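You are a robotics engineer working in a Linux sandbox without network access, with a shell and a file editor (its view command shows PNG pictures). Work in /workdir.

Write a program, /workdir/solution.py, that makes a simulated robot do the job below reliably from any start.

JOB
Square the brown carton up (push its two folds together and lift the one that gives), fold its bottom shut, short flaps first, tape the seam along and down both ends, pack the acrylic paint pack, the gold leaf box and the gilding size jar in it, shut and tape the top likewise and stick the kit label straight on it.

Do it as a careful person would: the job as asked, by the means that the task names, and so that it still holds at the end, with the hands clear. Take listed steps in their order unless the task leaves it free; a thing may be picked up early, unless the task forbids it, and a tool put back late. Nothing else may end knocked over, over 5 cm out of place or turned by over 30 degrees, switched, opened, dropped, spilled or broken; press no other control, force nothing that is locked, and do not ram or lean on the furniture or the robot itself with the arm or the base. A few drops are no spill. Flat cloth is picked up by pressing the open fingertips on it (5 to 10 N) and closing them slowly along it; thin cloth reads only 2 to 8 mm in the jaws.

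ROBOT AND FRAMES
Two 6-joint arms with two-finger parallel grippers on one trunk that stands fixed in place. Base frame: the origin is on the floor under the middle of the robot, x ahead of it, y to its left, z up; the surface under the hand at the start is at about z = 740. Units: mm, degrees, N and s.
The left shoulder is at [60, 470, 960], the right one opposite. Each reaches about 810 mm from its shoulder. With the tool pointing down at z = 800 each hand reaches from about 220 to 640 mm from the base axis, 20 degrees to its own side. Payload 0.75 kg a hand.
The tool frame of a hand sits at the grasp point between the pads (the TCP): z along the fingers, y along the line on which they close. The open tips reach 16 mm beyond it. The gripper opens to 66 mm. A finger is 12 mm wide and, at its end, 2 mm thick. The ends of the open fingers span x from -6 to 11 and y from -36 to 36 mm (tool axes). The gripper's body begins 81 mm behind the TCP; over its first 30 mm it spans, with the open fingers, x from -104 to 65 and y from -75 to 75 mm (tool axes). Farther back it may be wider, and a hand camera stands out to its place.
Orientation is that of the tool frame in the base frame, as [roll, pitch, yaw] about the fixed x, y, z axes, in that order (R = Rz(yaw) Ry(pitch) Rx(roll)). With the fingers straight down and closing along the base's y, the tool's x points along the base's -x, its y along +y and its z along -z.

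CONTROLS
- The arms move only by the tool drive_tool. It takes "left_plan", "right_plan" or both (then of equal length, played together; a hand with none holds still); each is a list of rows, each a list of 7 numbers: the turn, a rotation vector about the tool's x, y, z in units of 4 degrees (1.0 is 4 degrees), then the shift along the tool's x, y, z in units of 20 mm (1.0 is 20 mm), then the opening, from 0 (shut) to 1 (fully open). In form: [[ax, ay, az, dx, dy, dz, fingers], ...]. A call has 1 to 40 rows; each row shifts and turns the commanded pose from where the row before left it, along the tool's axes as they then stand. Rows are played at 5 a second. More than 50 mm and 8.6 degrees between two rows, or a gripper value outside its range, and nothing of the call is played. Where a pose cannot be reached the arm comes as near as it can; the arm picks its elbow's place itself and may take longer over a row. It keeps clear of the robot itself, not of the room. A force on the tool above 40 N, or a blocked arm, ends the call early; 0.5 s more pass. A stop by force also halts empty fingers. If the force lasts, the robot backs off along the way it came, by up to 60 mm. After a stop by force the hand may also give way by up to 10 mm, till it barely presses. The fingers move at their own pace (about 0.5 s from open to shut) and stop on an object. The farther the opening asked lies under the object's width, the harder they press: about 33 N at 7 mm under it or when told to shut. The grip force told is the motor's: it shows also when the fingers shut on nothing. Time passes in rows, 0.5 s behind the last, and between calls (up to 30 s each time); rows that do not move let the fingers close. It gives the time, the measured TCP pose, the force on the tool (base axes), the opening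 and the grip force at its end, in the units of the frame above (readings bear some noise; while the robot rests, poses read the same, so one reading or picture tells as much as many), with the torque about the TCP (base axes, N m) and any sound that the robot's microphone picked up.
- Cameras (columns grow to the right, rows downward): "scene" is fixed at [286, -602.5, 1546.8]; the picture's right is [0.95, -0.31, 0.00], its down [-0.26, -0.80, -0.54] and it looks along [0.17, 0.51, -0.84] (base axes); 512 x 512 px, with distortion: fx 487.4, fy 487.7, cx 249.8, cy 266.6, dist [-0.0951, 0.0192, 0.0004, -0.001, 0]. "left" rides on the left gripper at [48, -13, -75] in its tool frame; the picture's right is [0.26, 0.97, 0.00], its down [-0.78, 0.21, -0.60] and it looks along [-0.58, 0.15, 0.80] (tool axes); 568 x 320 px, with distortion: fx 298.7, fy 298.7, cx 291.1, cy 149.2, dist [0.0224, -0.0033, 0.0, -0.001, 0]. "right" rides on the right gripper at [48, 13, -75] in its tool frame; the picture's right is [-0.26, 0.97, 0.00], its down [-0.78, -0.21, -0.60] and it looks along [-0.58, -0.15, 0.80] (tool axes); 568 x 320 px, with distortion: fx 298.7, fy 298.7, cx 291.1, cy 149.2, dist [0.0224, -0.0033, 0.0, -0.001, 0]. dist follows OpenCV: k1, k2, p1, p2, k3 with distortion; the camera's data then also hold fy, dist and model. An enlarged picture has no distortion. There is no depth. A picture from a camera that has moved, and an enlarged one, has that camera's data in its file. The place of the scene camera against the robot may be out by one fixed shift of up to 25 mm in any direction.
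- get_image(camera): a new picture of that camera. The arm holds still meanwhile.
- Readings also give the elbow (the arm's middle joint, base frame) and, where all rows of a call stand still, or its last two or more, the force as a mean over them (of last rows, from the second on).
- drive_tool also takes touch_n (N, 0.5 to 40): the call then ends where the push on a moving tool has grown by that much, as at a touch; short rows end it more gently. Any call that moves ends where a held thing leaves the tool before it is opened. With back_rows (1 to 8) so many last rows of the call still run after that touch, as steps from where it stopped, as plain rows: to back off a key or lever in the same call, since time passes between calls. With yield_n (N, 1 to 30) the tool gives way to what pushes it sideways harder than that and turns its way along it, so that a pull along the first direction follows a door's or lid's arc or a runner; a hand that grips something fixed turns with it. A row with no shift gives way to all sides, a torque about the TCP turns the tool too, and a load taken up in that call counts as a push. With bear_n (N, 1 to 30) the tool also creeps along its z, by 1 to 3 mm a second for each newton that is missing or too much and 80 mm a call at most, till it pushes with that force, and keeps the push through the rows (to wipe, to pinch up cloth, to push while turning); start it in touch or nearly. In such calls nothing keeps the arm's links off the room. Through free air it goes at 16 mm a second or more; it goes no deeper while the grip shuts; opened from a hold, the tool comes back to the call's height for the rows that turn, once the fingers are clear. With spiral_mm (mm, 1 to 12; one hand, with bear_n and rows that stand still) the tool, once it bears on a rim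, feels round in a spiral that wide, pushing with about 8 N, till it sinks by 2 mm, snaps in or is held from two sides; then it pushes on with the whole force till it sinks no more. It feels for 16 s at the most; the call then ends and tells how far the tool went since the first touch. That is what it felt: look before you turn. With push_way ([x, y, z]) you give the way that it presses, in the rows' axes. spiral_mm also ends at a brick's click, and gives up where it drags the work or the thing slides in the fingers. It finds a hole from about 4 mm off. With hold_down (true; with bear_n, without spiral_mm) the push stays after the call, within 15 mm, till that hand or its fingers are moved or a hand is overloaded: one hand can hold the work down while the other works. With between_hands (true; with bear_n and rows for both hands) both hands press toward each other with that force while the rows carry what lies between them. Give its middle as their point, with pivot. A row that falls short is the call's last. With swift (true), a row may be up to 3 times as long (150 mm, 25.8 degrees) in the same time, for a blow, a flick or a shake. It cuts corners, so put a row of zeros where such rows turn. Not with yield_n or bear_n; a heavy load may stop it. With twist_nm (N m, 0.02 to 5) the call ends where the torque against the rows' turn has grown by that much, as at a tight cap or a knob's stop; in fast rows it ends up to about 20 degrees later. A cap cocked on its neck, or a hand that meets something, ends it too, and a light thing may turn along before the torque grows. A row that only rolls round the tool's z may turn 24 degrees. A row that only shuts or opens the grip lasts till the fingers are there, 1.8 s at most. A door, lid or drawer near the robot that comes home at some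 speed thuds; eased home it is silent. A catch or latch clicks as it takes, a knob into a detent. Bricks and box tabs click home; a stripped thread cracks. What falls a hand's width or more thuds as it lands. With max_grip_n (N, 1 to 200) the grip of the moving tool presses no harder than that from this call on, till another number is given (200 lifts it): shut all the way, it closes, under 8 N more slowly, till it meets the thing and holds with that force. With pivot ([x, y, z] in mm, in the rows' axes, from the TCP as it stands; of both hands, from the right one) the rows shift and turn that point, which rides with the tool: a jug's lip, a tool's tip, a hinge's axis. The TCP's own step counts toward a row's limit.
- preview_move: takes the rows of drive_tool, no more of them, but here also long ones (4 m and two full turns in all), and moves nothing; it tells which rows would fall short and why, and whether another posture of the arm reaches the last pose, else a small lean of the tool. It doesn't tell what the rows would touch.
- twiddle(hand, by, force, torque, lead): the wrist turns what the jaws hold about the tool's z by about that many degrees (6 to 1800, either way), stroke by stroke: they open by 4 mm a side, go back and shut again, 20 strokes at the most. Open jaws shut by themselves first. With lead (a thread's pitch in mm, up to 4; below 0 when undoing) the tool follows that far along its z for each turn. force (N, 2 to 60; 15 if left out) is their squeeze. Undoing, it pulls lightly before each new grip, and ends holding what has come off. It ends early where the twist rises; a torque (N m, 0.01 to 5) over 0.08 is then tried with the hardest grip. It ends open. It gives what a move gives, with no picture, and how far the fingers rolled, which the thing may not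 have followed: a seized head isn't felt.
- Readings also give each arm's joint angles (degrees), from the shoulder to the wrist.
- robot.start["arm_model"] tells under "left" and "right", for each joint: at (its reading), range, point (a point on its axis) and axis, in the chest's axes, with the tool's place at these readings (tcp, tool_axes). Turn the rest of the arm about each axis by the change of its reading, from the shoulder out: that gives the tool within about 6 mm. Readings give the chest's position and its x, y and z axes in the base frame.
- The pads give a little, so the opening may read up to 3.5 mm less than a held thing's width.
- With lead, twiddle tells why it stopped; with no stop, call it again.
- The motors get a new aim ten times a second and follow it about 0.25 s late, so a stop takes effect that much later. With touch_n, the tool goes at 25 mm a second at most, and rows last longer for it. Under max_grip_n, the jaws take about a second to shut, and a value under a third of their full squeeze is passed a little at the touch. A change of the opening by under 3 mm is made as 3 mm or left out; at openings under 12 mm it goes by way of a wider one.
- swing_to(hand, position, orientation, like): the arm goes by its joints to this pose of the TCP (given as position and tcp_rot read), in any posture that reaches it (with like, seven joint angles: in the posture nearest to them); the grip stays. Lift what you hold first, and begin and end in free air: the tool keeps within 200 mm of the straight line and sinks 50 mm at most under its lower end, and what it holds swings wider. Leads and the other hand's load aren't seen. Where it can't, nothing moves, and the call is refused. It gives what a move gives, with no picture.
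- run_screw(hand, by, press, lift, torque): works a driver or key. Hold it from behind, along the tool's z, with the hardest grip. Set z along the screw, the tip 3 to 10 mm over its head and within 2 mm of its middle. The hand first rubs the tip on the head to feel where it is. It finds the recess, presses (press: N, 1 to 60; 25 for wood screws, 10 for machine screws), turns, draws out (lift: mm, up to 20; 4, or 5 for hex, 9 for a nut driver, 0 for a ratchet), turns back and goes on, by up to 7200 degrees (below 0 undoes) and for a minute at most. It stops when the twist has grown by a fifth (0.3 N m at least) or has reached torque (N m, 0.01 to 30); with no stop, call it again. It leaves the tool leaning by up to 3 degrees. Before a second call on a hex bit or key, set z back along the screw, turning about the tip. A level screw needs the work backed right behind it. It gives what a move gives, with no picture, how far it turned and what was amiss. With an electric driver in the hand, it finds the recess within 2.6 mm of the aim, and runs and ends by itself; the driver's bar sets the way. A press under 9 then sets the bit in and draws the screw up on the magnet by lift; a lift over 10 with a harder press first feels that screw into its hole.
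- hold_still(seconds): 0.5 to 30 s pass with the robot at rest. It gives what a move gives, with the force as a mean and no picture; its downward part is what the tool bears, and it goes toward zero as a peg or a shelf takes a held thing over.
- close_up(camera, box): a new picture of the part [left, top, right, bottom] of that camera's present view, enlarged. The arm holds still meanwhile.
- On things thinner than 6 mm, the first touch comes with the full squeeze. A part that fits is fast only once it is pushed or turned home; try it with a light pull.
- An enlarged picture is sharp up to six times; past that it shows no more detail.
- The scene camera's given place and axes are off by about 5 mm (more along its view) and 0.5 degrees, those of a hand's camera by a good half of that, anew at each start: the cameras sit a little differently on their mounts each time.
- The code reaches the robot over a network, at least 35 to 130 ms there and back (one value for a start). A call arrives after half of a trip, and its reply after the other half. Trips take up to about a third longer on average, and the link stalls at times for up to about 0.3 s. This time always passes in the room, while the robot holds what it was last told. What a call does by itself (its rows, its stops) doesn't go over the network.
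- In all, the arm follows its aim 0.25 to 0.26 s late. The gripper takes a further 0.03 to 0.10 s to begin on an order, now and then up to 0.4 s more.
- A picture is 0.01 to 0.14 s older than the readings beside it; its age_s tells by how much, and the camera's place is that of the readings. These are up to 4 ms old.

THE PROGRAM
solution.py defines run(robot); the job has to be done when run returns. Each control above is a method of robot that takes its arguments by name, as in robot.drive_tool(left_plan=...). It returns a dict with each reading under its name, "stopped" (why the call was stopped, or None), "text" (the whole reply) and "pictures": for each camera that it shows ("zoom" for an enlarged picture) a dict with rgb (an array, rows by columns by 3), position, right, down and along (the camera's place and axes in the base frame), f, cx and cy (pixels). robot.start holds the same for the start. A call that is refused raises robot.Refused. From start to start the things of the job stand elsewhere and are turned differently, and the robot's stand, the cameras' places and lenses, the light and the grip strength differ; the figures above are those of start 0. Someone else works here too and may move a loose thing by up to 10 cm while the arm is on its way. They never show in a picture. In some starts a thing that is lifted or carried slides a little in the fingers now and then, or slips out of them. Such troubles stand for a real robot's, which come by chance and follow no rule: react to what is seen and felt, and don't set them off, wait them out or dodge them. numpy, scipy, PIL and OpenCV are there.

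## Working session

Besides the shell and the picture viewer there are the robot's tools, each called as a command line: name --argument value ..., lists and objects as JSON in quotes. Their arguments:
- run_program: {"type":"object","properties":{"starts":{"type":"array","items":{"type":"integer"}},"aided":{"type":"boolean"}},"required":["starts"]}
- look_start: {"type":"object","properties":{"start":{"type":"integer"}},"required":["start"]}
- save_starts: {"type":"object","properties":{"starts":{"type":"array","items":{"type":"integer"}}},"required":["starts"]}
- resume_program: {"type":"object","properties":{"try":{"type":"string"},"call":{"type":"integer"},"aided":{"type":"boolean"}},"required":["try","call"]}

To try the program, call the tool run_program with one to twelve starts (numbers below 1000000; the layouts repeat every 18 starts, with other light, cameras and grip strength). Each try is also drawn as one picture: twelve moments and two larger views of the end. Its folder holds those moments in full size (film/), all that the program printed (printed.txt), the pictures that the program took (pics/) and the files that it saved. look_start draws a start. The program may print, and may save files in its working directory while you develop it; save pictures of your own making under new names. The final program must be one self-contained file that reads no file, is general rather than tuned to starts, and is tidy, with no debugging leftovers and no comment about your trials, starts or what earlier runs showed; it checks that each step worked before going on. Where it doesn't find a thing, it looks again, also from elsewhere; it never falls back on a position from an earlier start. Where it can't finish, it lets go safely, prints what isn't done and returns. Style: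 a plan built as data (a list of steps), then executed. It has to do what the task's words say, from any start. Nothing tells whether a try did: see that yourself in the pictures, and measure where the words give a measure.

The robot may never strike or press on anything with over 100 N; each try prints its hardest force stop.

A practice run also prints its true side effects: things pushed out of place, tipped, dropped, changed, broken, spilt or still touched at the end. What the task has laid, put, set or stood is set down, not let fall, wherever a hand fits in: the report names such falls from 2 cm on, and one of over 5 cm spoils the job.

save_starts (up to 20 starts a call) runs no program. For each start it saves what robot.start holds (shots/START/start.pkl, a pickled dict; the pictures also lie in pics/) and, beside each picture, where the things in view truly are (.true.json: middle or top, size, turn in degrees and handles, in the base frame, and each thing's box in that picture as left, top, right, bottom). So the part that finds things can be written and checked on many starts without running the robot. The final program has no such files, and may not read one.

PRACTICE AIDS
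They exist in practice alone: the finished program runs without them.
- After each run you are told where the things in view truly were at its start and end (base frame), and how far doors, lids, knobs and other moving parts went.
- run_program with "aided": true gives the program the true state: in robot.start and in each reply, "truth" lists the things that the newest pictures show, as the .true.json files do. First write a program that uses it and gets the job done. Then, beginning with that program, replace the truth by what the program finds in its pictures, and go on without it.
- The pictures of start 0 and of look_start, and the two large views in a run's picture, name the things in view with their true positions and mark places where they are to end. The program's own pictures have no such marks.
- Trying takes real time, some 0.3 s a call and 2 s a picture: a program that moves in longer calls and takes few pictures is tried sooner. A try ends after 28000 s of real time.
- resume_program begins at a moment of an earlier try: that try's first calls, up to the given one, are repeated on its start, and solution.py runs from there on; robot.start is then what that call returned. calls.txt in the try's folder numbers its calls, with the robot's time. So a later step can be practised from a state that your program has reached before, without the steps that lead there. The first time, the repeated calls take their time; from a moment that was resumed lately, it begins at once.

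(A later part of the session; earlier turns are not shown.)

```bash
cd /workdir/src; sed -n 330,844p s5_steps.py
```

```text
    def legs(end, dip):
        first = min(carton.flaps[0, LEFT if end > 0 else RIGHT], 0)

        def key(angle, radius, force=0, out=0, up=0, rows=1):
            flap = carton.pose @ shift(end * LENGTH / 2, 15, SHORT_HINGE) @ rot_y(-end * angle)
            done = np.clip((angle - 30) / 80, 0, 1)
            pose = carton.pose @ rot_x(-5 * done) @ aim(90 + 90 * end, dip + (64 - dip) * done, 90 * end)
            pose[:3, 3] = place(flap, (end * (5.5 + out), 0, radius)) + up * Z
            return Key(pose, 0, -end * force * flap[:3, 0], rows=rows)

        return {"near": [key(first, 60, out=25 - first, up=40), key(first, 60, out=22)],
                "fold": [key(*point, rows=3) for point in ((first, 60), (first / 2, 60), *way)],
                "leave": [key(angle, radius, out=3, rows=2) for angle, radius, _ in way[:3:-1]]
                + [key(45, 60, out=70)]}

    room = work_room(job.scene)
    return Move(tuple(best_track(arm, (legs(arm.side, dip) for dip in (40, 50, 58)), room)
                      for arm in job.rig.arms))


def fold_short_flaps(job):
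    move = feasible(short_flap_move(job, job.scene.carton), "fold the short flaps")
    job.approach(*move.tracks)
    job.play("fold", *move.tracks)
    job.rig.wait(20)
    job.play("leave", *move.tracks)
    job.scene.carton = job.scene.carton.with_flaps((LEFT, RIGHT), SHORT_REST)
    job.eyes.find_carton()


def top_of(carton):
    return carton.pose @ shift(z=LONG_HINGE)


FLAP_STYLES = list(itertools.product((28, 45), (180, 0)))


def flap_grip(pose, side, angle, pitch, roll):
    """The hand on a long flap's side edge: on the near flap from the left (side 1) or on the far
    one from the right (side -1)."""
    return (pose @ shift(0, side * WIDTH / 2, LONG_HINGE) @ rot_x(side * angle)
            @ shift(side * 84, side * CARD / 2, 52) @ aim(90 + 90 * side, pitch, roll))


def long_flap_legs(carton, side, last, *style):
    first = carton.flaps[0, NEAR if side > 0 else FAR]

    def key(angle, grip, out=0, **how):
        return Key(flap_grip(carton.pose, side, angle, *style) @ back(out), grip, **how)

    return {"near": [key(first, .5, 55), key(first, .5, 35)],
            "in": [key(first, .5, pace=10)],
            "shut": [key(first, 0), key(first, 0, rows=5)],
            "fold": [key(angle, 0) for angle in np.linspace(first, last, 18)[1:]],
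            "leave": [key(last, .22, rows=3), key(last, .22, 55)]}


def closing_move(job, carton):
    """Tracks to hold the short flaps, fold the near and the far flap and cover both."""
    top, room = top_of(carton), work_room(job.scene)

    def holding(up, press=0, dip=90, **how):
        return Key(top @ shift(0, -25, up) @ aim(-90, dip), 1, -press * Z, **how)

    def covering(across, up, press=0, grip=1, rows=4):
        return Key(top @ shift(62, across, up) @ aim(168, 48), grip, -press * Z, rows=rows)

    above = holding(100, dip=72)
    hold = {"near": [above, holding(35)], "press": [holding(-9, 2, pace=8)],
            "leave": [holding(35, pace=15), above]}
    cover = {"near": [covering(10, 100), covering(10, 75, rows=1)],
             "catch": [covering(10, 52), covering(7, 38, 1), covering(2, 27, 2)],
             "press": [covering(-2, 12, 5), covering(-2, 6, 12), covering(-2, 9, 24, .8, 5)]}
    return Move((
        Track(job.right, hold, room),
        best_track(job.left, (long_flap_legs(carton, 1, 76, *s) for s in FLAP_STYLES), room),
        best_track(job.right, (long_flap_legs(carton, -1, 66, *s) for s in FLAP_STYLES), room),
        Track(job.left, cover, room)))


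def fold_long_flaps(job):
    """The left hand stays on the flaps, which would spring open without it."""
    scene = job.scene
    hold, near, far, cover = feasible(closing_move(job, scene.carton), "fold the long flaps").tracks
    job.approach(hold, near)
    job.play("press", hold)
    job.play("in", near)
    job.play("shut", near, max_grip_n=FLAP_GRIP)
    job.play("fold", near)
    scene.carton = scene.carton.with_flaps([NEAR], 76).with_flaps((LEFT, RIGHT), 88)
    job.play("leave", hold)
    job.approach(far)
    job.play("in", far)
    job.play("shut", far, max_grip_n=FLAP_GRIP)
    job.play("fold", far)
    job.play("leave", near)
    scene.carton = scene.carton.with_flaps([NEAR], 45).with_flaps([FAR], 66)
    job.approach(cover)
    job.play("catch", cover)
    job.play("leave", far)
    job.play("press", cover)
    scene.carton = scene.carton.with_flaps(range(4), 90)
    job.eyes.find_carton()


SPREAD, SPREAD_REST = -70.0, -32.0


def spread_move(job, carton, walls):
    """The hands push two opposite flaps outward from within, one against the other."""
    angles = np.linspace(0, SPREAD, 8)

    def legs(side, wall, dip, roll):
        def key(angle, force=0, off=0, up=0, **how):
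            flap = carton.with_flaps([wall], angle).panels()[3 * wall + 1].pose
            pose = carton.pose @ aim(90 + 90 * side, dip, roll)
            pose[:3, 3] = place(flap, (0, CARD / 2 + 6 + off, 15)) + up * Z
            return Key(pose, 0, -force * flap[:3, 1], **how)

        return {"near": [key(0, off=14, up=70), key(0, off=14)],
                "spread": [key(angle, min(7, -angle / 7), rows=3) for angle in angles],
                "leave": [key(angle, off=3, rows=2) for angle in angles[:2:-1]]
                + [key(angles[3], off=12, up=70)]}

    room = work_room(job.scene)
    styles = ((62, 0), (62, 180)) if NEAR in walls else ((78, 90), (78, -90))
    return Move(tuple(best_track(arm, (legs(arm.side, wall, *style) for style in styles), room)
                      for arm, wall in zip(job.rig.arms, walls)),
                tuple(carton.with_flaps(walls, angle) for angle in angles[::2])).heeding(room.boxes)


def spread_flaps(job, walls):
    move = feasible(spread_move(job, job.scene.carton, walls), "spread the flaps")
    job.approach(*move.tracks)
    job.play("spread", *move.tracks)
    job.rig.wait(5)
    job.play("leave", *move.tracks)
    job.scene.carton = job.scene.carton.with_flaps(walls, SPREAD_REST)
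    job.eyes.find_carton()


def packing_move(job, carton):
    moves = [spread_move(job, carton, walls) for walls in ((NEAR, FAR), (LEFT, RIGHT))]
    return Move(sum((m.tracks for m in moves), ()), (carton.with_flaps(range(4), SPREAD),),
                min(m.limit for m in moves))


# ---------------------------------------------------------------------------- taping

# Poses of the hand in the gun's frame.
GUN_GRIPS = [shift(x, -18, -22.5) @ aim(0, dip, 180) for x, dip in ((-32, 65), (-42, 76))]
TAB = 47.0      # tape down each end


def gun_load(grip):
    gun = invert(grip)
    return Load(place_balls(gun, GUN_BALLS), GUN_WEIGHT, place(gun, (5, -10, 0)), place(gun, ROLLER))


def yielding_path(arm, poses, joints, point, axle):
    """Refine a joint path so that `point` of the hand keeps to its way, while the hand's turn
    gives a little, most about `axle`, to carry the wrist smoothly through its straight posture."""
    wanted, axles = place(poses, [point])[:, 0], poses[:, :3, :3] @ axle
    stiffness = np.eye(3) / .7 + axles[:, :, None] * axles[:, None] * (1 / 3 - 1 / .7)
    smooth = (vec(.3, .3, .3, 1, .3, 1) / 6) ** 2

    def assess(joints):
        links = arm.links(joints)
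        spot, axes = place(links[:, 5], [point])[:, 0], arm.axes(links)
        turned = np.einsum("nij,nj->ni", stiffness, turn_of(links[:, 5] @ invert(poses)))
        errors = np.hstack([(spot - wanted) * 10, turned])
        slopes = np.concatenate([10 * np.radians(np.cross(axes, spot[:, None] - origin(links))),
                                 axes @ stiffness], -1)
        return (errors ** 2).sum() + (smooth * np.diff(joints, axis=0) ** 2).sum(), errors, slopes

    damping, (cost, errors, slopes) = 1.0, assess(joints)
    for _ in range(60):
        steps = np.pad(np.diff(joints, axis=0), ((1, 1), (0, 0)))
        gradient = np.einsum("nij,nj->ni", slopes, errors) + smooth * (steps[:-1] - steps[1:])
        blocks = slopes @ np.swapaxes(slopes, 1, 2) + np.diag(2 * smooth + damping)
        bands = np.zeros((7, len(joints), 6))
        bands[6] = -smooth
        for k in range(6):
            bands[k, :, :6 - k] = np.diagonal(blocks, -k, 1, 2)
        trial = joints - solveh_banded(bands.reshape(7, -1), gradient.ravel(), lower=True).reshape(-1, 6)
        result = assess(trial)
        if result[0] < cost:
            settled = np.abs(trial - joints).max() < .02
            joints, (cost, errors, slopes), damping = trial, result, max(damping / 3, 1e-3)
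            if settled:
                break
        else:
            damping *= 5
    return joints, np.abs(errors).max()


def stroke_solver(grip):
    point, axle = place(invert(grip), ROLLER), grip[2, :3]

    def solver(arm, poses):
        plain = arm.solve(poses)
        exact = [arm.follow(poses, first) for first in plain[:, 0]]
        paths = [path for path in exact if np.abs(path[:, 4]).min() > 25]
        if paths:
            return paths
        for twist in (90, -90):
            guess = plain[0] * (1, 1, 1, 0, 0, 0) + (0, 0, 0, twist, 0, 0)
            rest = invert(arm.hand(guess)) @ poses
            guess[:, 4] = azimuth(rest[:, [2, 0], 2].T)
            rest = rot_y(-guess[:, 4]) @ rest
            guess[:, 5] = np.unwrap(arm.sense[5] * azimuth(rest[:, :2, 0].T), period=360)
            exact.append(guess)
        refined = [yielding_path(arm, poses, guess, point, axle) for guess in exact]
        return [path for path, error in refined if error < 4] or exact[:2]

    return solver


def stroke_legs(carton, grip):
    """The roller goes up the right end, along the seam and down the left end; then the gun tips
    forward so that its blade cuts the tape."""
    top, corner = top_of(carton) @ shift(z=CARD / 2), LENGTH / 2 + CARD
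    side = corner + ROLLER_RADIUS

    def key(along, up, slant, push=0, press=0, **how):
        gun = top @ shift(along, 0, up) @ rot_y(-slant) @ rot_x(-90) @ shift(*-ROLLER)
        return Key(gun @ grip, 0, top[:3, :3] @ (push, 0, -press), **how)

    def rounding(end, angle, slant):
        return key(end * corner + ROLLER_RADIUS * sin(angle), ROLLER_RADIUS * cos(angle), slant,
                   -4 * sin(angle), 4 * cos(angle))

    def cutting(slant, push=0, away=0):
        blade = (rot_y(-slant) @ rot_x(-90))[0, :3] @ (BLADE - ROLLER)
        return key(corner + max(ROLLER_RADIUS, -blade) + away, -TAB - away / 4, slant, -push, pace=6)

    return {
        "near": [key(-side - 45, -TAB + 30, -85), key(-side - 20, -TAB, -85)],
        "start": [key(-side, -TAB, -85, pace=6), key(-side, -TAB, -85, 4, rows=3),
                  key(-side, 0, -90, 4, pace=5)]
        + [key(-corner + along, up, -90, push, press, rows=2) for along, up, push, press in (
            (-11, 8, 3, 0), (-8, 14, 2, 0), (-3, 17, 1, 0), (3, 16, 0, 3), (8, 13, 0, 8))]
        + [key(0, ROLLER_RADIUS, -94, 0, 8, pace=8)],
        "finish": [key(30, ROLLER_RADIUS, -95, 0, 8, pace=8),
                   key(corner - 4, ROLLER_RADIUS, -133, 0, 8, pace=4)]
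        + [rounding(1, angle, -135 - angle / 9) for angle in range(0, 91, 15)]
        + [key(side, -TAB, -145, -4, pace=5)],
        "cut": [cutting(slant, 4) for slant in range(-142, -114, 3)],
        "leave": [cutting(-115, away=35), key(side + 45, 20, -115)]}


def stroke_track(job, carton, grip):
    return Track(job.right, stroke_legs(carton, grip), job.scene.room(False, False, False),
                 load=gun_load(grip), solver=stroke_solver(grip))


def steadying(carton):
    def key(up, press=0, **how):
        return Key(top_of(carton) @ shift(60, -58, up) @ aim(126, 46), 0, -press * Z, **how)

    return {"near": [key(40), key(30)], "press": [key(9), key(9, 12, rows=4)],
            "leave": [key(9, rows=3), key(40)]}


def sealing_move(job, carton):
    """All that it takes to shut and tape the carton where it stands, to rate the place."""
    tracks = closing_move(job, carton).tracks + short_flap_move(job, carton).tracks
    tracks += (Track(job.left, steadying(carton), work_room(job.scene)),)
    if Move(tracks).spare > 0:
        strayed = replace(carton, pose=shift(10, 5) @ carton.pose @ rot_z(-5))
        tracks += (stroke_track(job, strayed, GUN_GRIPS[0]),)
    return Move(tracks, (carton,)).heeding(job.scene.fixtures())


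def gun_legs(hand):
    def key(grip, out=0, up=0, **how):
        return Key(shift(z=up) @ hand @ back(out), grip, **how)

    return {"near": [key(.55, 100), key(.55, 60)], "in": [key(.55, pace=10)],
            "shut": [key(0), key(0, rows=3)], "lift": [key(0, up=40, pace=10), key(0, up=90)],
            "above": [key(0, up=20)], "down": [key(0, up=2, pace=5)],
            "open": [key(0, rows=3), key(.55, rows=3)], "leave": [key(.55, 110)]}


def lift_off(job, arm, up):
    """Ease the push of a hand that presses down and raise it."""
    keys = [Key(arm.target, arm.row[6], rows=3), Key(shift(z=up) @ arm.target, arm.row[6])]
    job.play("up", feasible(Track(arm, {"up": keys}, Room([]), start=arm.row), "lift the hand"))


def tape_seam(job):
    rig, scene, right = job.rig, job.scene, job.right
    gun = scene.gun

    def option(grip):
        fetches = (gun_legs(gun @ grip @ rot_z(twist)) for twist in (0, 5, -5, 9, -9))
        return Move((best_track(right, fetches, scene.room(gun=False)),
                     stroke_track(job, scene.carton, grip)))

    move = feasible(best_of(map(option, GUN_GRIPS)), "tape the seam")
    fetch, stroke = move.tracks
    job.approach(fetch)
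    job.play("in", fetch)
    job.play("shut", fetch, max_grip_n=200)
    right.load, scene.gun = stroke.load, None
    job.play("lift", fetch)

    steady = feasible(Track(job.left, steadying(scene.carton), work_room(scene)), "hold the carton")
    job.approach(stroke)
    job.play("start", stroke)
    lift_off(job, job.left, 50)
    job.approach(steady)
    job.play("press", steady)
    job.play("finish", stroke)
    job.play("cut", stroke)
    job.play("leave", stroke)
    job.play("leave", steady)

    rig.travel(right, fetch["above"].stretches[0][0, :6], scene.room())
    job.play("above", fetch)
    rig.settle(right)
    job.play("down", fetch)
    right.load, scene.gun = Load(), gun
    job.play("open", fetch)
    job.play("leave", fetch)
    job.eyes.find_carton()


def tow_to_sealing(job):
    carton = job.scene.carton.with_flaps((NEAR, FAR), -8)
    relocate(job, tow_move, [carton.moved_to(*p) for p in sealing_places(job.scene)], sealing_move,
             "shut and tape the carton")


# ---------------------------------------------------------------------------- the items

ITEM_GRIP, ITEM_BITE = 10.0, 14.0       # squeeze, and how far the fingertips reach down the sides


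def item_load(item, grip):
    points = item.box(np.eye(4)).dots(28)
    if item.is_round:
        points = np.vstack([place(rot_z(a), points * (.71, .71, 1)) for a in (0, 30, 60)])
    held = invert(grip)
    return Load(as_balls(place(held, points)), 1.0, place(held, points.mean(0)))


def item_grips(item, turns):
    """Poses of the hand in the item's frame, jaws across its width."""
    room_along = (item.size[0] - item.size[1]) / 3
    return [shift(along, 0, item.size[2] - ITEM_BITE) @ aim(turn, 90 - tilt)
            for tilt in (0, 14, -14, 26, -26) for turn in turns
            for along in sorted({0, room_along, -room_along}, key=abs)]


def pick_track(job, item, grip):
    """The best way to the item; a round one may be taken from any side."""
    def legs(turn):
        def key(opening, up=0, **how):
            return Key(shift(z=up) @ item.pose @ rot_z(turn) @ grip, opening, **how)

        return {"near": [key(1, 90), key(1, 32)], "in": [key(1, pace=10)],
                "shut": [key(0), key(0, rows=7)], "lift": [key(0, 70, pace=15)]}

    turns = range(0, 360, 30) if item.is_round else (0, 180)
    return best_track(job.left, map(legs, turns), job.scene.room(but=item))


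def put_track(job, item, pose, grip, room, clear=70):
    def key(opening, up=0, **how):
        return Key(shift(z=up) @ pose @ grip, opening, **how)

    held, loose = item.size[1] / JAWS, min(1, (item.size[1] + 9) / JAWS)
    legs = {"near": [key(held, clear), key(held, 14)], "down": [key(held, 1, pace=4)],
            "open": [key(loose, rows=3)], "leave": [key(loose, clear + 10, pace=15)]}
    track = Track(job.left, legs, room, load=item_load(item, grip))
    if track.rows is not None:
        track.rows[:track.spans["down"][-1].stop, 6] = 0
    return track


def move_item(job, item, pick, put):
    job.approach(pick)
    job.play("in", pick)
    job.play("shut", pick, max_grip_n=ITEM_GRIP)
    job.left.load, item.pose = put.load, None
    job.play("lift", pick)
    job.approach(put)
    job.play("down", put)
    job.left.load = Load()
    job.play("open", put)
    job.play("leave", put)


def set_aside(job, items, moves):
    """Move one of the items to a free spot on the left of the table."""
    scene = job.scene
    pick, item, grip = best_of(((pick_track(job, item, grip), item, grip) for item in items
                                for grip in item_grips(item, [0])), lambda option: option[0].spare)
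    feasible(pick, f"pick up the {item.name}")
    room = scene.room(but=item)

    def put_options():
        for y in np.arange(scene.left_edge - 35, 100, -25):
            for x, turn in itertools.product(np.arange(scene.near_edge + 40, 600, 25), (0, 180, 90, 270)):
                pose = shift(x, y, TABLE) @ rot_z(turn)
                foot = as_balls(item.box(pose).dots(20))
                if (foot[:, 0].min() > scene.near_edge + 12 and foot[:, 1].max() < scene.left_edge - 10
                        and gaps(foot, room.boxes) > 35
                        and not any(move.touches(replace(item, pose=pose)) for move in moves)):
                    yield put_track(job, item, pose, grip, room), pose

    put, pose = best_of(put_options(), lambda option: option[0].spare) or (None, None)
    move_item(job, item, pick, feasible(put, f"set the {item.name} aside"))
    item.pose = pose
    job.eyes.find_items()


def pack_item(job, index):
    scene = job.scene
    item, carton = scene.items[index], scene.carton
    packed = [other.box(carton.pose @ other.slot) for other in scene.items if other.slot is not None]
    above_floor = [panel for i, panel in enumerate(carton.panels()) if i % 3 < 2]
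    room = Room(scene.room(carton=False, but=item).boxes + above_floor + packed)
    along, across = item.spot
    slots = [shift(s, l, CARD / 2 - SHORT_HINGE) @ rot_z(90)
             for s in (along, -along) for l in {across, -across}]

    def option(lean, grip, slot):
        edge = math.copysign(item.size[1] / 2, slot[0, 3])
        leaning = slot @ shift(y=edge) @ rot_x(-math.copysign(lean, edge)) @ shift(y=-edge)
        put = put_track(job, item, carton.pose @ leaning, grip, room, clear=150)
        return Move((pick_track(job, item, grip), put) if put.spare > 0 else (put,)), slot

    slots = [slot for slot in slots
             if gaps(as_balls(item.box(carton.pose @ slot).dots(20)), packed) > 0]
    choices = itertools.product((9, 14), item_grips(item, (0, 180)), slots)
    move, slot = best_of(itertools.starmap(option, choices), lambda option: option[0].spare)
    move_item(job, item, *feasible(move, f"pack the {item.name}").tracks)
    item.slot = slot
    LOG.append(str((origin(slot),place(invert(carton.pose),origin(move.tracks[1].arm.hand(move.tracks[1]['down'].stretches[0][-1,:6])@back(100))))))#DEV
    job.eyes.find_carton()


# ---------------------------------------------------------------------------- the label

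LABEL_BITE, LABEL_ACROSS = 14.0, 31.0


def peeling_legs(feeder, roll):
    def key(ahead, up, grip=0, dip=22, **how):
        return Key(feeder @ shift(LABEL_EDGE + LABEL_BITE + ahead, 0, FEEDER_SIZE[2] + up)
                   @ aim(0, dip, roll), grip, **how)

    return {"near": [key(-60, 60, .45), key(-35, 8, .45)], "in": [key(0, 3, .45, pace=8)],
            "shut": [key(0, 5), key(0, 5, rows=5)],
            "peel": [key(6, 16, dip=34, pace=4), key(18, 40, dip=45, pace=4),
                     key(36, 78, dip=45, pace=4), key(36, 130, dip=45, pace=8)]}


def laying_legs(spot, roll):
    """The label's far end touches first; the hand then comes down in an arc about that end."""
    free = LABEL_SIZE[0] - LABEL_BITE - 2

    def key(angle, grip=0, out=0, up=0, **how):
        tip = shift(LABEL_SIZE[0] / 2 - free * cos(angle) - out, 0, free * sin(angle) + up)
        return Key(spot @ tip @ aim(0, 28, roll), grip, **how)

    return {"near": [key(41, up=50), key(41, up=18)],
            "lay": [key(41, pace=3)] + [key(angle, rows=2) for angle in range(35, 4, -5)],
            "leave": [key(5, .2, up=6, rows=4), key(5, .2, 22, 6, pace=3), key(5, .2, 60, 40)]}


def dabbing_legs(spot, dip):
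    def dab(along):
        def key(up, press=0, **how):
            return Key(spot @ shift(along, 0, up) @ aim(180, dip), .6, -press * Z, **how)

        return [key(25), key(5, pace=8), key(5, 12, rows=4), key(5, rows=2), key(25), key(60)]

    first = dab(42)
    return {"near": [first[5], first[0]], "press": first[1:3],
            "dab": first[3:5] + [key for along in (14, -14, -42) for key in dab(along)[:5]]
            + dab(-42)[5:]}


def label_move(job, spot):
    room = work_room(job.scene)
    sheet = Load(as_balls(np.array([(x, 0, z) for x in (-38, 38) for z in (0, 50, 100)], float), 10))

    def option(roll):
        return Move((Track(job.left, peeling_legs(job.scene.feeder, roll),
                           Room(job.scene.others + job.scene.carton.panels())),
                     Track(job.left, laying_legs(spot, roll), room, load=sheet),
                     best_track(job.right, (dabbing_legs(spot, dip) for dip in (58, 50, 68)), room)))

    return best_of(map(option, (90, -90)))


def stick_label(job):
    spot = top_of(job.scene.carton) @ shift(0, LABEL_ACROSS, CARD / 2) @ rot_z(180)
    peel, lay, dab = feasible(label_move(job, spot), "stick the label on").tracks
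    job.approach(peel)
    job.play("in", peel)
    job.play("shut", peel, max_grip_n=200)
    job.play("peel", peel)
    job.left.load = lay.load
    job.approach(lay)
    job.play("lay", lay)
    job.left.load = Load()
    job.approach(dab)
    job.play("press", dab)
    job.play("leave", lay)
    job.play("dab", dab)
    job.eyes.find_carton()
```

```bash
cd /workdir/src; cat dev_common.py dev_log.py dev_aided.py dry.py; cat ../dev/vis0.py
```

```text
# ============================================================ development overlay
import json, glob, pickle, sys, types, time, os
np.set_printoptions(precision=1, suppress=True, linewidth=220)
EDGE = [210,300,215,230,278,275,275,272,245,280,278,215,280,235,272,262,282,245]
LEFT_EDGE = [440,500,470,365,450,490,500,500,480,420,500,370,380,430,370,400,500,480]
LEAF = [685,775,605,680,730,725,728,690,695,755,735,655,728,690,728,712,675,690]
HUB = [(478,-527,22),(554,-472,38),(495,-405,27),(466,-470,-12),(522,-499,11),(569,-372,23),(519,-466,17),(546,-341,3),(487,-438,13),(535,-567,-8),(532,-430,29),(461,-646,-1),(519,-550,12),(455,-503,10),(566,-594,2),(504,-558,13),(523,-476,7),(491,-488,-5)]
CAL = {8:{'right':vec(-0.45,-0.49,0.79,0.71,-0.83,-1.02),'left':vec(-0.82,-0.12,0.14,2.3,0.44,1.24)},13:{'right':vec(-0.52,-0.89,1.04,0.73,-0.91,-0.36),'left':vec(0.55,0.19,-0.46,-3.3,2.12,1.6)}}
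WALLS = ('front','right','back','left')
def kabsch(P,Q):
    a,b=P.mean(0),Q.mean(0); U,_,Vt=np.linalg.svd((Q-b).T@(P-a)); T=np.eye(4); T[:3,:3]=U@np.diag([1,1,np.linalg.det(U@Vt)])@Vt; T[:3,3]=b-T[:3,:3]@a
    return T
def true_carton(things, old=None):
    T={t['name']:t for t in things}; g=lambda n:T.get('brown carton'+n)
    an=[t['now'] if w!='back' else 180-t['now'] for w in WALLS[1:] if (t:=g(f' {w} wall'))]
    fl=np.array([[(g(f' {w} {e} flap') or {}).get('now',np.nan) for w in WALLS] for e in('bottom','top')],float)
    if old is not None: fl=np.where(np.isnan(fl),old.flaps,fl)
    c=Carton(np.eye(4),an[0] if an else (old.shear if old else FLAT),np.nan_to_num(fl)); pan=c.panels(); P,Q=[],[]
    for i,w in enumerate(WALLS):
        for j,n in enumerate((f' {w} wall' if i else '',f' {w} bottom flap',f' {w} top flap')):
            if g(n): P.append(origin(pan[3*i+j].pose)); Q.append(g(n)['centre'])
    if len(P)<3 or np.linalg.svd(np.array(P)-np.mean(P,0))[1][1]<10: return None
    c.pose=kabsch(np.array(P),np.array(Q,float)); return c
def tidy(c):
    if abs(c.pose[2,2])>.7:
        c=c.upright(); return replace(c,pose=shift(*origin(c.pose))@rot_z(heading(c.pose)))
    if c.pose[2,1]>0:
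        b=c.base; return replace(Carton.lying(shift(*origin(b)[:2],TABLE)@rot_z(heading(b)),c.shear),flaps=c.flaps)
    return c
def foot(t): return shift(*t['centre'][:2],t['foot_top_z'][0])@rot_z(t['yaw'])
def layout_things(n):
    T={}
    for f in glob.glob(f'/workdir/shots/{n}/pics/*.true.json'):
        for t in json.load(open(f))['things']: T[t['name']]=t
    return T
def fill_scene(scene,n):
    T=layout_things(n); t=T.get('brown carton') or dict(centre=[505,-75],yaw=-128)
    scene.carton=Carton.lying(shift(*t['centre'][:2],TABLE)@rot_z(t['yaw']+90),FLAT)
    if 'brown carton' not in T and true_carton(T.values()): scene.carton=tidy(true_carton(T.values()))
    for it in scene.items: it.pose=foot(T[it.name])
    t=T['kit label']; scene.feeder=shift(*t['centre'][:2],TABLE)@rot_z(t['yaw']+90)@shift(26)
    x,y,a=HUB[n]; scene.gun=shift(x,y,TABLE+GUN_HEIGHT)@rot_z(a)@shift(*-ROLL)
    scene.near_edge,scene.left_edge=EDGE[n],LEFT_EDGE[n]
    scene.others=[box_between((0,-420,0),(200,80,380),shift(LEAF[n],0,TABLE)@rot_y(20))]
def show(c):
    if abs(c.pose[2,2])>.7:
        c=c.upright(); return f"up {origin(c.pose)} az {heading(c.pose):.1f} tilt {np.degrees(np.arccos(min(1,c.pose[2,2]))):.0f} sh {c.shear:.0f} fl {c.flaps[0].round()} {c.flaps[1].round()}"
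    return f"ly {origin(c.pose)} x {c.pose[:3,0]*100} z {c.pose[:3,2]*100} sh {c.shear:.0f} fl {np.abs(c.flaps).max(1).round()}"


# ---- logging and checkpoints
CFG = json.load(open('/workdir/src/cfg.json'))
LOGF = open('log.txt','w'); NCALL=[0]; LAST={}; TRUTH={}
def log(*a): print(*a,file=LOGF,flush=True)
_call=Rig.call
def call(self,control,**k):
    if NCALL[0]==CFG.get('calls'): NCALL[0]+=1; raise RuntimeError('enough')
    NCALL[0]+=1; r=_call(self,control,**k); LAST.update(r)
    for t in r.get('truth') or []: TRUTH[t['name']]=t
    for l in r['text'].split('\n'):
        if l.startswith('heard'): log('     ',l)
    if r.get('stopped'): log('      STOP',r['stopped'])
    return r
Rig.call=call
def status(a):
    e=invert(a.target)@a.pose
    return f"{a.name[0]} {origin(a.pose).round().astype(int)} e{origin(a.pose)-origin(a.target)} r{np.linalg.norm(turn_of(e)):.1f} F{np.round(LAST.get(a.name+'_force',[0])).astype(int)} w{a.width:.1f}"+(f' q{a.joints.round().astype(int)} dq{(a.joints-a.row[:6]).round().astype(int)}' if CFG.get('q') else '')
_play=Rig.play
def play(self,*legs,**o):
    if legs[0].name in CFG.get('split',[]) and len(legs[0].stretches)>1:
        k=CFG.get('chunk',1)
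        for i in range(0,len(legs[0].stretches),k):
            play(self,*(l._replace(stretches=l.stretches[i:i+k]) for l in legs),**o)
        return
    try: _play(self,*legs,**o)
    finally:
        if legs[0].name not in CFG.get('mute',['near','leave','in','shut','open','above','up']): log(f"  {NCALL[0]:4d} {legs[0].name:8s}",' | '.join(status(l.arm) for l in legs))
    if legs[0].name in CFG.get('snap',[]) : snap(self,legs[0].name)
Rig.play=play
def snap(rig,tag):
    if 'zoom' in CFG and tag not in('carton','items'): r=rig.call('close_up',camera='scene',box=CFG['zoom']); im=r['pictures']['zoom']
    else: r=rig.call('get_image',camera='scene'); im=r['pictures']['scene']
    cv2.imwrite(f'snap_{NCALL[0]:04d}_{tag}.jpg',im['rgb'][...,::-1])
    if r.get('truth'):
        c=true_carton(r['truth']); log('       true',show(c) if c else None)
    return r
_swing=Rig.swing
def swing(self,arm,j): log('      swing',arm.name,arm.joints,j); _swing(self,arm,j)
Rig.swing=swing
def save_state(job,name):
    arms={a.name:{k:(v.__dict__ if k=='load' else v) for k,v in a.__dict__.items()} for a in job.rig.arms}
    def enc(v):
        if isinstance(v,(Carton,Item)): return (type(v).__name__,dict(v.__dict__))
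        if isinstance(v,Box): return ('Box',dict(pose=v.pose,half=v.half))
        if isinstance(v,list): return [enc(x) for x in v]
        return v
    eyes={k:v for k,v in job.eyes.__dict__.items() if isinstance(v,(np.ndarray,float,int,dict))}
    pickle.dump(dict(n=NCALL[0],arms=arms,scene={k:enc(v) for k,v in job.scene.__dict__.items()},eyes=eyes,truth=TRUTH),open(name,'wb'))
def load_state(job,name):
    S=pickle.load(open(name,'rb')); NCALL[0]=S['n']; TRUTH.update(S['truth'])
    def dec(v):
        if isinstance(v,tuple) and v and v[0] in('Carton','Item','Box'): return globals()[v[0]](**v[1])
        if isinstance(v,list): return [dec(x) for x in v]
        return v
    for a in job.rig.arms:
        for k,v in S['arms'][a.name].items(): setattr(a,k,Load(**v) if k=='load' else v)
    for k,v in S['scene'].items(): setattr(job.scene,k,dec(v))
    job.eyes.__dict__.update(S['eyes'])
def layout_of(robot):
    p=np.array(robot.start['left_position']); return CFG['start']%18
def run(robot):
    import traceback
    job=Job(robot); first=CFG.get('first',0)
    if CFG.get('from'): load_state(job,f"/workdir/runs/{CFG['from']}/ck{first:02d}.pkl")
    try:
        for i,step in enumerate(PLAN[:CFG.get('upto',99)]):
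            if i<first: continue
            log(f'== {i} {step.name} (call {NCALL[0]}, t {LAST.get("time",0):.0f})'); step.do(job); save_state(job,f'ck{i+1:02d}.pkl')
            if NCALL[0]>CFG.get('calls',1e9): break
        if 'experiment' in globals(): experiment(job)
        log('end',NCALL[0]); save_state(job,'ck99.pkl')
    except Exception:
        log(traceback.format_exc(limit=-3)); snap(job.rig,'fail')


class Eyes:
    def __init__(s,rig,scene): s.rig,s.scene=rig,scene
    def survey(s):
        n=CFG['start']; fill_scene(s.scene,n%18)
        for a in s.rig.arms:
            a.offsets=CAL[n][a.name]; a.start_afresh(); s.rig.swing(a,a.joints)
    def find_carton(s):
        r=snap(s.rig,'carton'); old=s.scene.carton; c=true_carton(r['truth'])
        if c is None: log('  no carton truth'); return
        c=tidy(c) if (abs(c.pose[2,2])>.7 or c.flaps.max()<45) else c
        if abs(c.pose[2,2])>.7: c.flaps[:]=np.where(c.flaps==0,old.upright().flaps,c.flaps); c=c.moved_to(*origin(c.pose)[:2],heading(c.pose))
        else: c=old.moved_to(*origin(c.pose)[:2],heading(c.pose)) if c.flaps.max()>45 else c
        log('       was ',show(old)); s.scene.carton=c
    def find_items(s):
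        snap(s.rig,'items')
        for it in s.scene.loose_items():
            log('      ',it.name,origin(it.pose),'true',TRUTH[it.name]['centre']); it.pose=foot(TRUTH[it.name])
"""planning dry run: python dry.py layouts [-v]"""
import sys
for f in('s1_geom','s2_arm','s3_world','s4_stub','s5_steps','s6_main','dev_common'): exec(compile(open(f'/workdir/src/{f}.py').read(),f,'exec'))
V='-v' in sys.argv
class Fake:
    class Refused(Exception): pass
    def __init__(s,n): s.start=pickle.load(open(f'/workdir/shots/{n}/start.pkl','rb'))
ROWS=[0]; NEAR_ARMS=[99,'']; STEP=['']
def drive(self,rows,**o):
    n=len(next(iter(rows.values()))); ROWS[0]+=n+3
    B=[a.balls(rows[a][:,:6],rows[a][:,6]) if a in rows else a.body()[None] for a in self.arms]
    g=ball_gaps(*B).min()
    if g<NEAR_ARMS[0]: NEAR_ARMS[:]=g,STEP[0]
    for a,r in rows.items():
        if np.abs(r[0,:6]-a.row[:6]).max()>36: print('   !! jump',STEP[0],a.name,a.row[:6],r[0,:6])
        a.row=r[-1].copy(); a.read=a.row[:6].copy(); a.width=max(a.row[6]*JAWS,0)
Rig.drive=drive; Rig.wait=lambda s,t:None
for k in('find_carton','find_items','find_gun','find_label'): setattr(Eyes,k,lambda s,*a,**k:None)
_T=Track.__init__
def _init(s,arm,legs,room,*a,**k): s.room=room; _T(s,arm,legs,room,*a,**k)
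Track.__init__=_init
def why(t):
    if t.rows is None: return t.arm.name[0]+':reach'
    Q=t.rows[:,:6]; js=joint_spare(Q)
    leg=lambda i:next(n for n,sp in t.spans.items() if i<sp[-1].stop)
    if js<=t.spare+.01:
        m=np.minimum(Q-JOINT_LOW-3,JOINT_HIGH-Q-3); m[:,2]=Q[:,2]-22; m[1:]=np.minimum(m[1:],35-np.abs(np.diff(Q,axis=0))); i,j=np.unravel_index(m.argmin(),m.shape)
        return f'{t.arm.name[0]}:q{j+1}={Q[i,j]:.0f}@{leg(i)}'
    B=t.balls(); i=t.room.gaps(B).argmin(); b=B[i,FIRST_FOREARM_BALL:]; D=np.array([x.distance(b[:,:3])-b[:,3] for x in t.room.boxes]); k,j=np.unravel_index(D.argmin(),D.shape)
    if D.min()-3>t.spare+.01: return f'{t.arm.name[0]}:table@{leg(i)}'
    return f'{t.arm.name[0]}:box{origin(t.room.boxes[k].pose).round().astype(int)}ball{j}@{leg(i)}'
_f=feasible; LOG=[]
def feasible(o,what):
    if o is not None and (V or o.spare<8): LOG.append(f'{what}: {o.spare:.0f}'+''.join(' '+why(t) for t in getattr(o,'tracks',[o]) if t.spare<8)+(f' lim {o.limit:.0f}' if getattr(o,'limit',99)<8 else ''))
    return _f(o,what)
def make(n):
    job=Job(Fake(n)); Eyes.survey=lambda s:fill_scene(s.scene,n); return job
def dry(n,upto=99):
    job=make(n); t0=time.time(); ROWS[0]=0; NEAR_ARMS[:]=99,''; LOG.clear(); places=[]
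    for st in PLAN[:upto]:
        STEP[0]=st.name; t=time.time()
        try: st.do(job)
        except Trouble as e: print(n,'FAIL',st.name,e,LOG); return job
        c=job.scene.carton
        if 'ready' in st.name: places.append((*origin(c.base if c.shear<45 else c.pose)[:2].round().astype(int).tolist(),round(heading(c.pose))))
        if V: print(f'{st.name:30s} {time.time()-t:.1f}s',show(c),LOG); LOG.clear()
    print(n,f'ok {time.time()-t0:.0f}s sim {ROWS[0]/5:.0f}s arms {NEAR_ARMS[0]:.0f} ({NEAR_ARMS[1]})',places,LOG); return job
if __name__=='__main__' and len(sys.argv)>1:
    for n in (range(18) if sys.argv[1]=='all' else map(int,sys.argv[1].split(','))): dry(n)
from scipy.optimize import least_squares
L,W,HS,HL,FL,TH=210.,150.,94.,101.,75.,3.5
FW={'long':204.,'short':142.}
WALLS=('front','right','back','left')
def carton(p,R,ang,top=(0,0,0,0),bot=(0,0,0,0),dims=None):
    """panels (centre, axes, half sizes); frame: origin mid of the front wall's inner face, x along it to the right, y into the carton, z to the top"""
    L_,W_,HS_,HL_,FL_,TH_,FWL,FWS=dims if dims is not None else (L,W,HS,HL,FL,TH,FW['long'],FW['short'])
    d=A(math.cos(math.radians(ang)),math.sin(math.radians(ang)),0)
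    c=[A(-L_/2,0,0),A(L_/2,0,0),A(L_/2,0,0)+W_*d,A(-L_/2,0,0)+W_*d]
    C,Ax,S=[],[],[]
    for i in range(4):
        a,b=c[i],c[(i+1)%4]; t=unit(b-a); n=np.cross(t,Z); m=(a+b)/2
        h=(HS_ if i%2 else HL_)/2; w=(FWS if i%2 else FWL)/2
        C.append(m+n*TH_/2); Ax.append(np.column_stack([t,n,Z])); S.append(((W_ if i%2 else L_)/2,TH_/2,h))
        for s,f in((1,top[i]),(-1,bot[i])):
            f=math.radians(f); e=s*Z*math.cos(f)-n*math.sin(f); o=n*math.cos(f)+s*Z*math.sin(f)
            C.append(m+s*h*Z+e*FL_/2+o*TH_/2); Ax.append(np.column_stack([t,o,e])); S.append((w,TH_/2,FL_/2))
    return np.array(C)@R.T+p,R@np.array(Ax),np.array(S)
def flat_pose(c,yaw):
    x=Rz(yaw)@X; return A(c[0],c[1],740+TH),np.column_stack([x,Z,np.cross(x,Z)])
def hits(o,D,boxes):
    """distance along each ray D from o to each box (inf: missed)"""
    C,Ax,S=boxes
    oo=np.einsum('bij,bi->bj',Ax,o-C); dd=np.einsum('bij,ni->nbj',Ax,D); dd[np.abs(dd)<1e-9]=1e-9
    t1=(-S-oo)/dd; t2=(S-oo)/dd; lo=np.minimum(t1,t2).max(-1); hi=np.maximum(t1,t2).min(-1)
    return np.where((lo<=hi)&(lo>0),lo,np.inf)
def edge_samples(boxes,gap=12):
    I,U,T=[],[],[]
    for i,s in enumerate(boxes[2]):
        for k in range(3):
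            if s[k]<5: continue
            n=max(2,int(2*s[k]/gap)); j,l=[a for a in range(3) if a!=k]
            for a in(-1,1):
                for b in(-1,1):
                    u=np.zeros((n,3)); u[:,k]=(np.arange(n)+.5)/n*2-1; u[:,j]=a; u[:,l]=b
                    I+=[i]*n; U.append(u); T+=[k]*n
    return np.array(I),np.vstack(U),np.array(T)
def at(boxes,I,U): return boxes[0][I]+np.einsum('nij,nj->ni',boxes[1][I],U*boxes[2][I])
def outline(pic,boxes,gap=12):
    I,U,T=edge_samples(boxes,gap); P=at(boxes,I,U); o=pic['position']; D=P-o
    side=np.cross(boxes[1][I,:,T],D); side/=np.linalg.norm(side,axis=1)[:,None]
    side*=np.sign(np.einsum('ni,ni->n',side,P-boxes[0][I]))[:,None]
    keep=np.isinf(hits(o,D+side*.05,boxes).min(1))&np.isinf(hits(o,D+side*3,boxes).min(1))&(D@pic['along']>20)
    uv=project(pic,P); n=project(pic,P+side)-uv
    t=project(pic,P+boxes[1][I,:,T])-uv; m=np.stack([t[:,1],-t[:,0]],1); m/=np.linalg.norm(m,axis=1)[:,None]+1e-9
    m*=np.sign((m*n).sum(1))[:,None]
    H,Wd=pic['rgb'].shape[:2]; keep&=(uv>3).all(1)&(uv[:,0]<Wd-4)&(uv[:,1]<H-4)
    return I[keep],U[keep],uv[keep],m[keep]
def warm(rgb,sig=.8):
    f=cv2.GaussianBlur(rgb.astype(np.float32),(0,0),sig)
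    return (f[...,0]-f[...,2])/(f.sum(-1)+30)
def finger_mask(pic,h,g,grow=7):
    m=np.zeros(pic['rgb'].shape[:2],np.uint8); cam=dict(pic,position=CAM_P[h],right=CAM_R[h][:,0],down=CAM_R[h][:,1],along=CAM_R[h][:,2],dist=None)
    for s in(-1,1):
        o=33*g; P=[(x,s*(o+y),16) for x in(-6,7) for y in(0,2)]+[(x,s*(o+y),-48) for x in(-26,26) for y in(6,26)]
        cv2.fillConvexPoly(m,cv2.convexHull(np.round(project(cam,np.array(P))).astype(np.int32)),1)
    return cv2.dilate(m,np.ones((2*grow+1,2*grow+1),np.uint8))>0
def find_edges(f,mask,uv,n,r):
    s=np.arange(-r-3,r+3.01,.5); q=(uv[:,None]+n[:,None]*s[None,:,None]).astype(np.float32)
    v=cv2.remap(f,q[...,0],q[...,1],cv2.INTER_LINEAR,borderMode=cv2.BORDER_REPLICATE)
    bad=cv2.remap(mask.astype(np.uint8),q[...,0],q[...,1],cv2.INTER_NEAREST,borderValue=1)>0
    k=np.r_[np.ones(4),0,-np.ones(4)].astype(np.float32)/4
    g=cv2.filter2D(v,-1,k[None]); g[cv2.dilate(bad.astype(np.uint8),np.ones((1,7),np.uint8))>0]=0; g[:,:5]=0; g[:,-5:]=0
    j=np.argmax(g*(1-.4*(s/(r+3))**2),1).clip(1,len(s)-2); i=np.arange(len(j))
    a,b,c=g[i,j-1],g[i,j],g[i,j+1]; den=a-2*b+c
    off=s[j]+.5*np.clip(np.where(den<-1e-6,.5*(a-c)/np.minimum(den,-1e-6),0),-1,1)
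    return off,np.where((a>0)&(c>0),b,0)
def moved(pic,x,about=None):
    Q=Rot.from_rotvec(np.radians(x[3:6])).as_matrix(); c=pic['position'] if about is None else about
    return dict(pic,position=c+Q@(pic['position']-c)+x[:3],right=Q@pic['right'],down=Q@pic['down'],along=Q@pic['along'])
def locate_cam(pic,boxes,mask,radii=(40,25,12,6,3,2),sig=A(15,15,15,3,3,3)):
    f=warm(pic['rgb']); x=np.zeros(6)
    lin=cv2.GaussianBlur(pic['rgb'].astype(np.float32),(0,0),.6); lin=(lin[...,0]-lin[...,2])/400
    for r in radii:
        I,U,uv,n=outline(moved(pic,x),boxes,8); off,st=find_edges(f if r>3 else lin,mask,uv,n,r); ok=st>.04
        P=at(boxes,I,U)[ok]; tgt=(uv+n*off[:,None])[ok]; n=n[ok]; sc=max(.4,r/6)
        res=lambda x: np.r_[((project(moved(pic,x),P)-tgt)*n).sum(1)/sc,x/sig]
        s=least_squares(res,x,loss='cauchy'); x=s.x
    e=s.fun[:-6]*sc
    return x,np.linalg.inv(s.jac.T@s.jac),(np.abs(e)<1).sum(),len(ok),np.median(np.abs(e)),(I[ok],U[ok],tgt,n)
```

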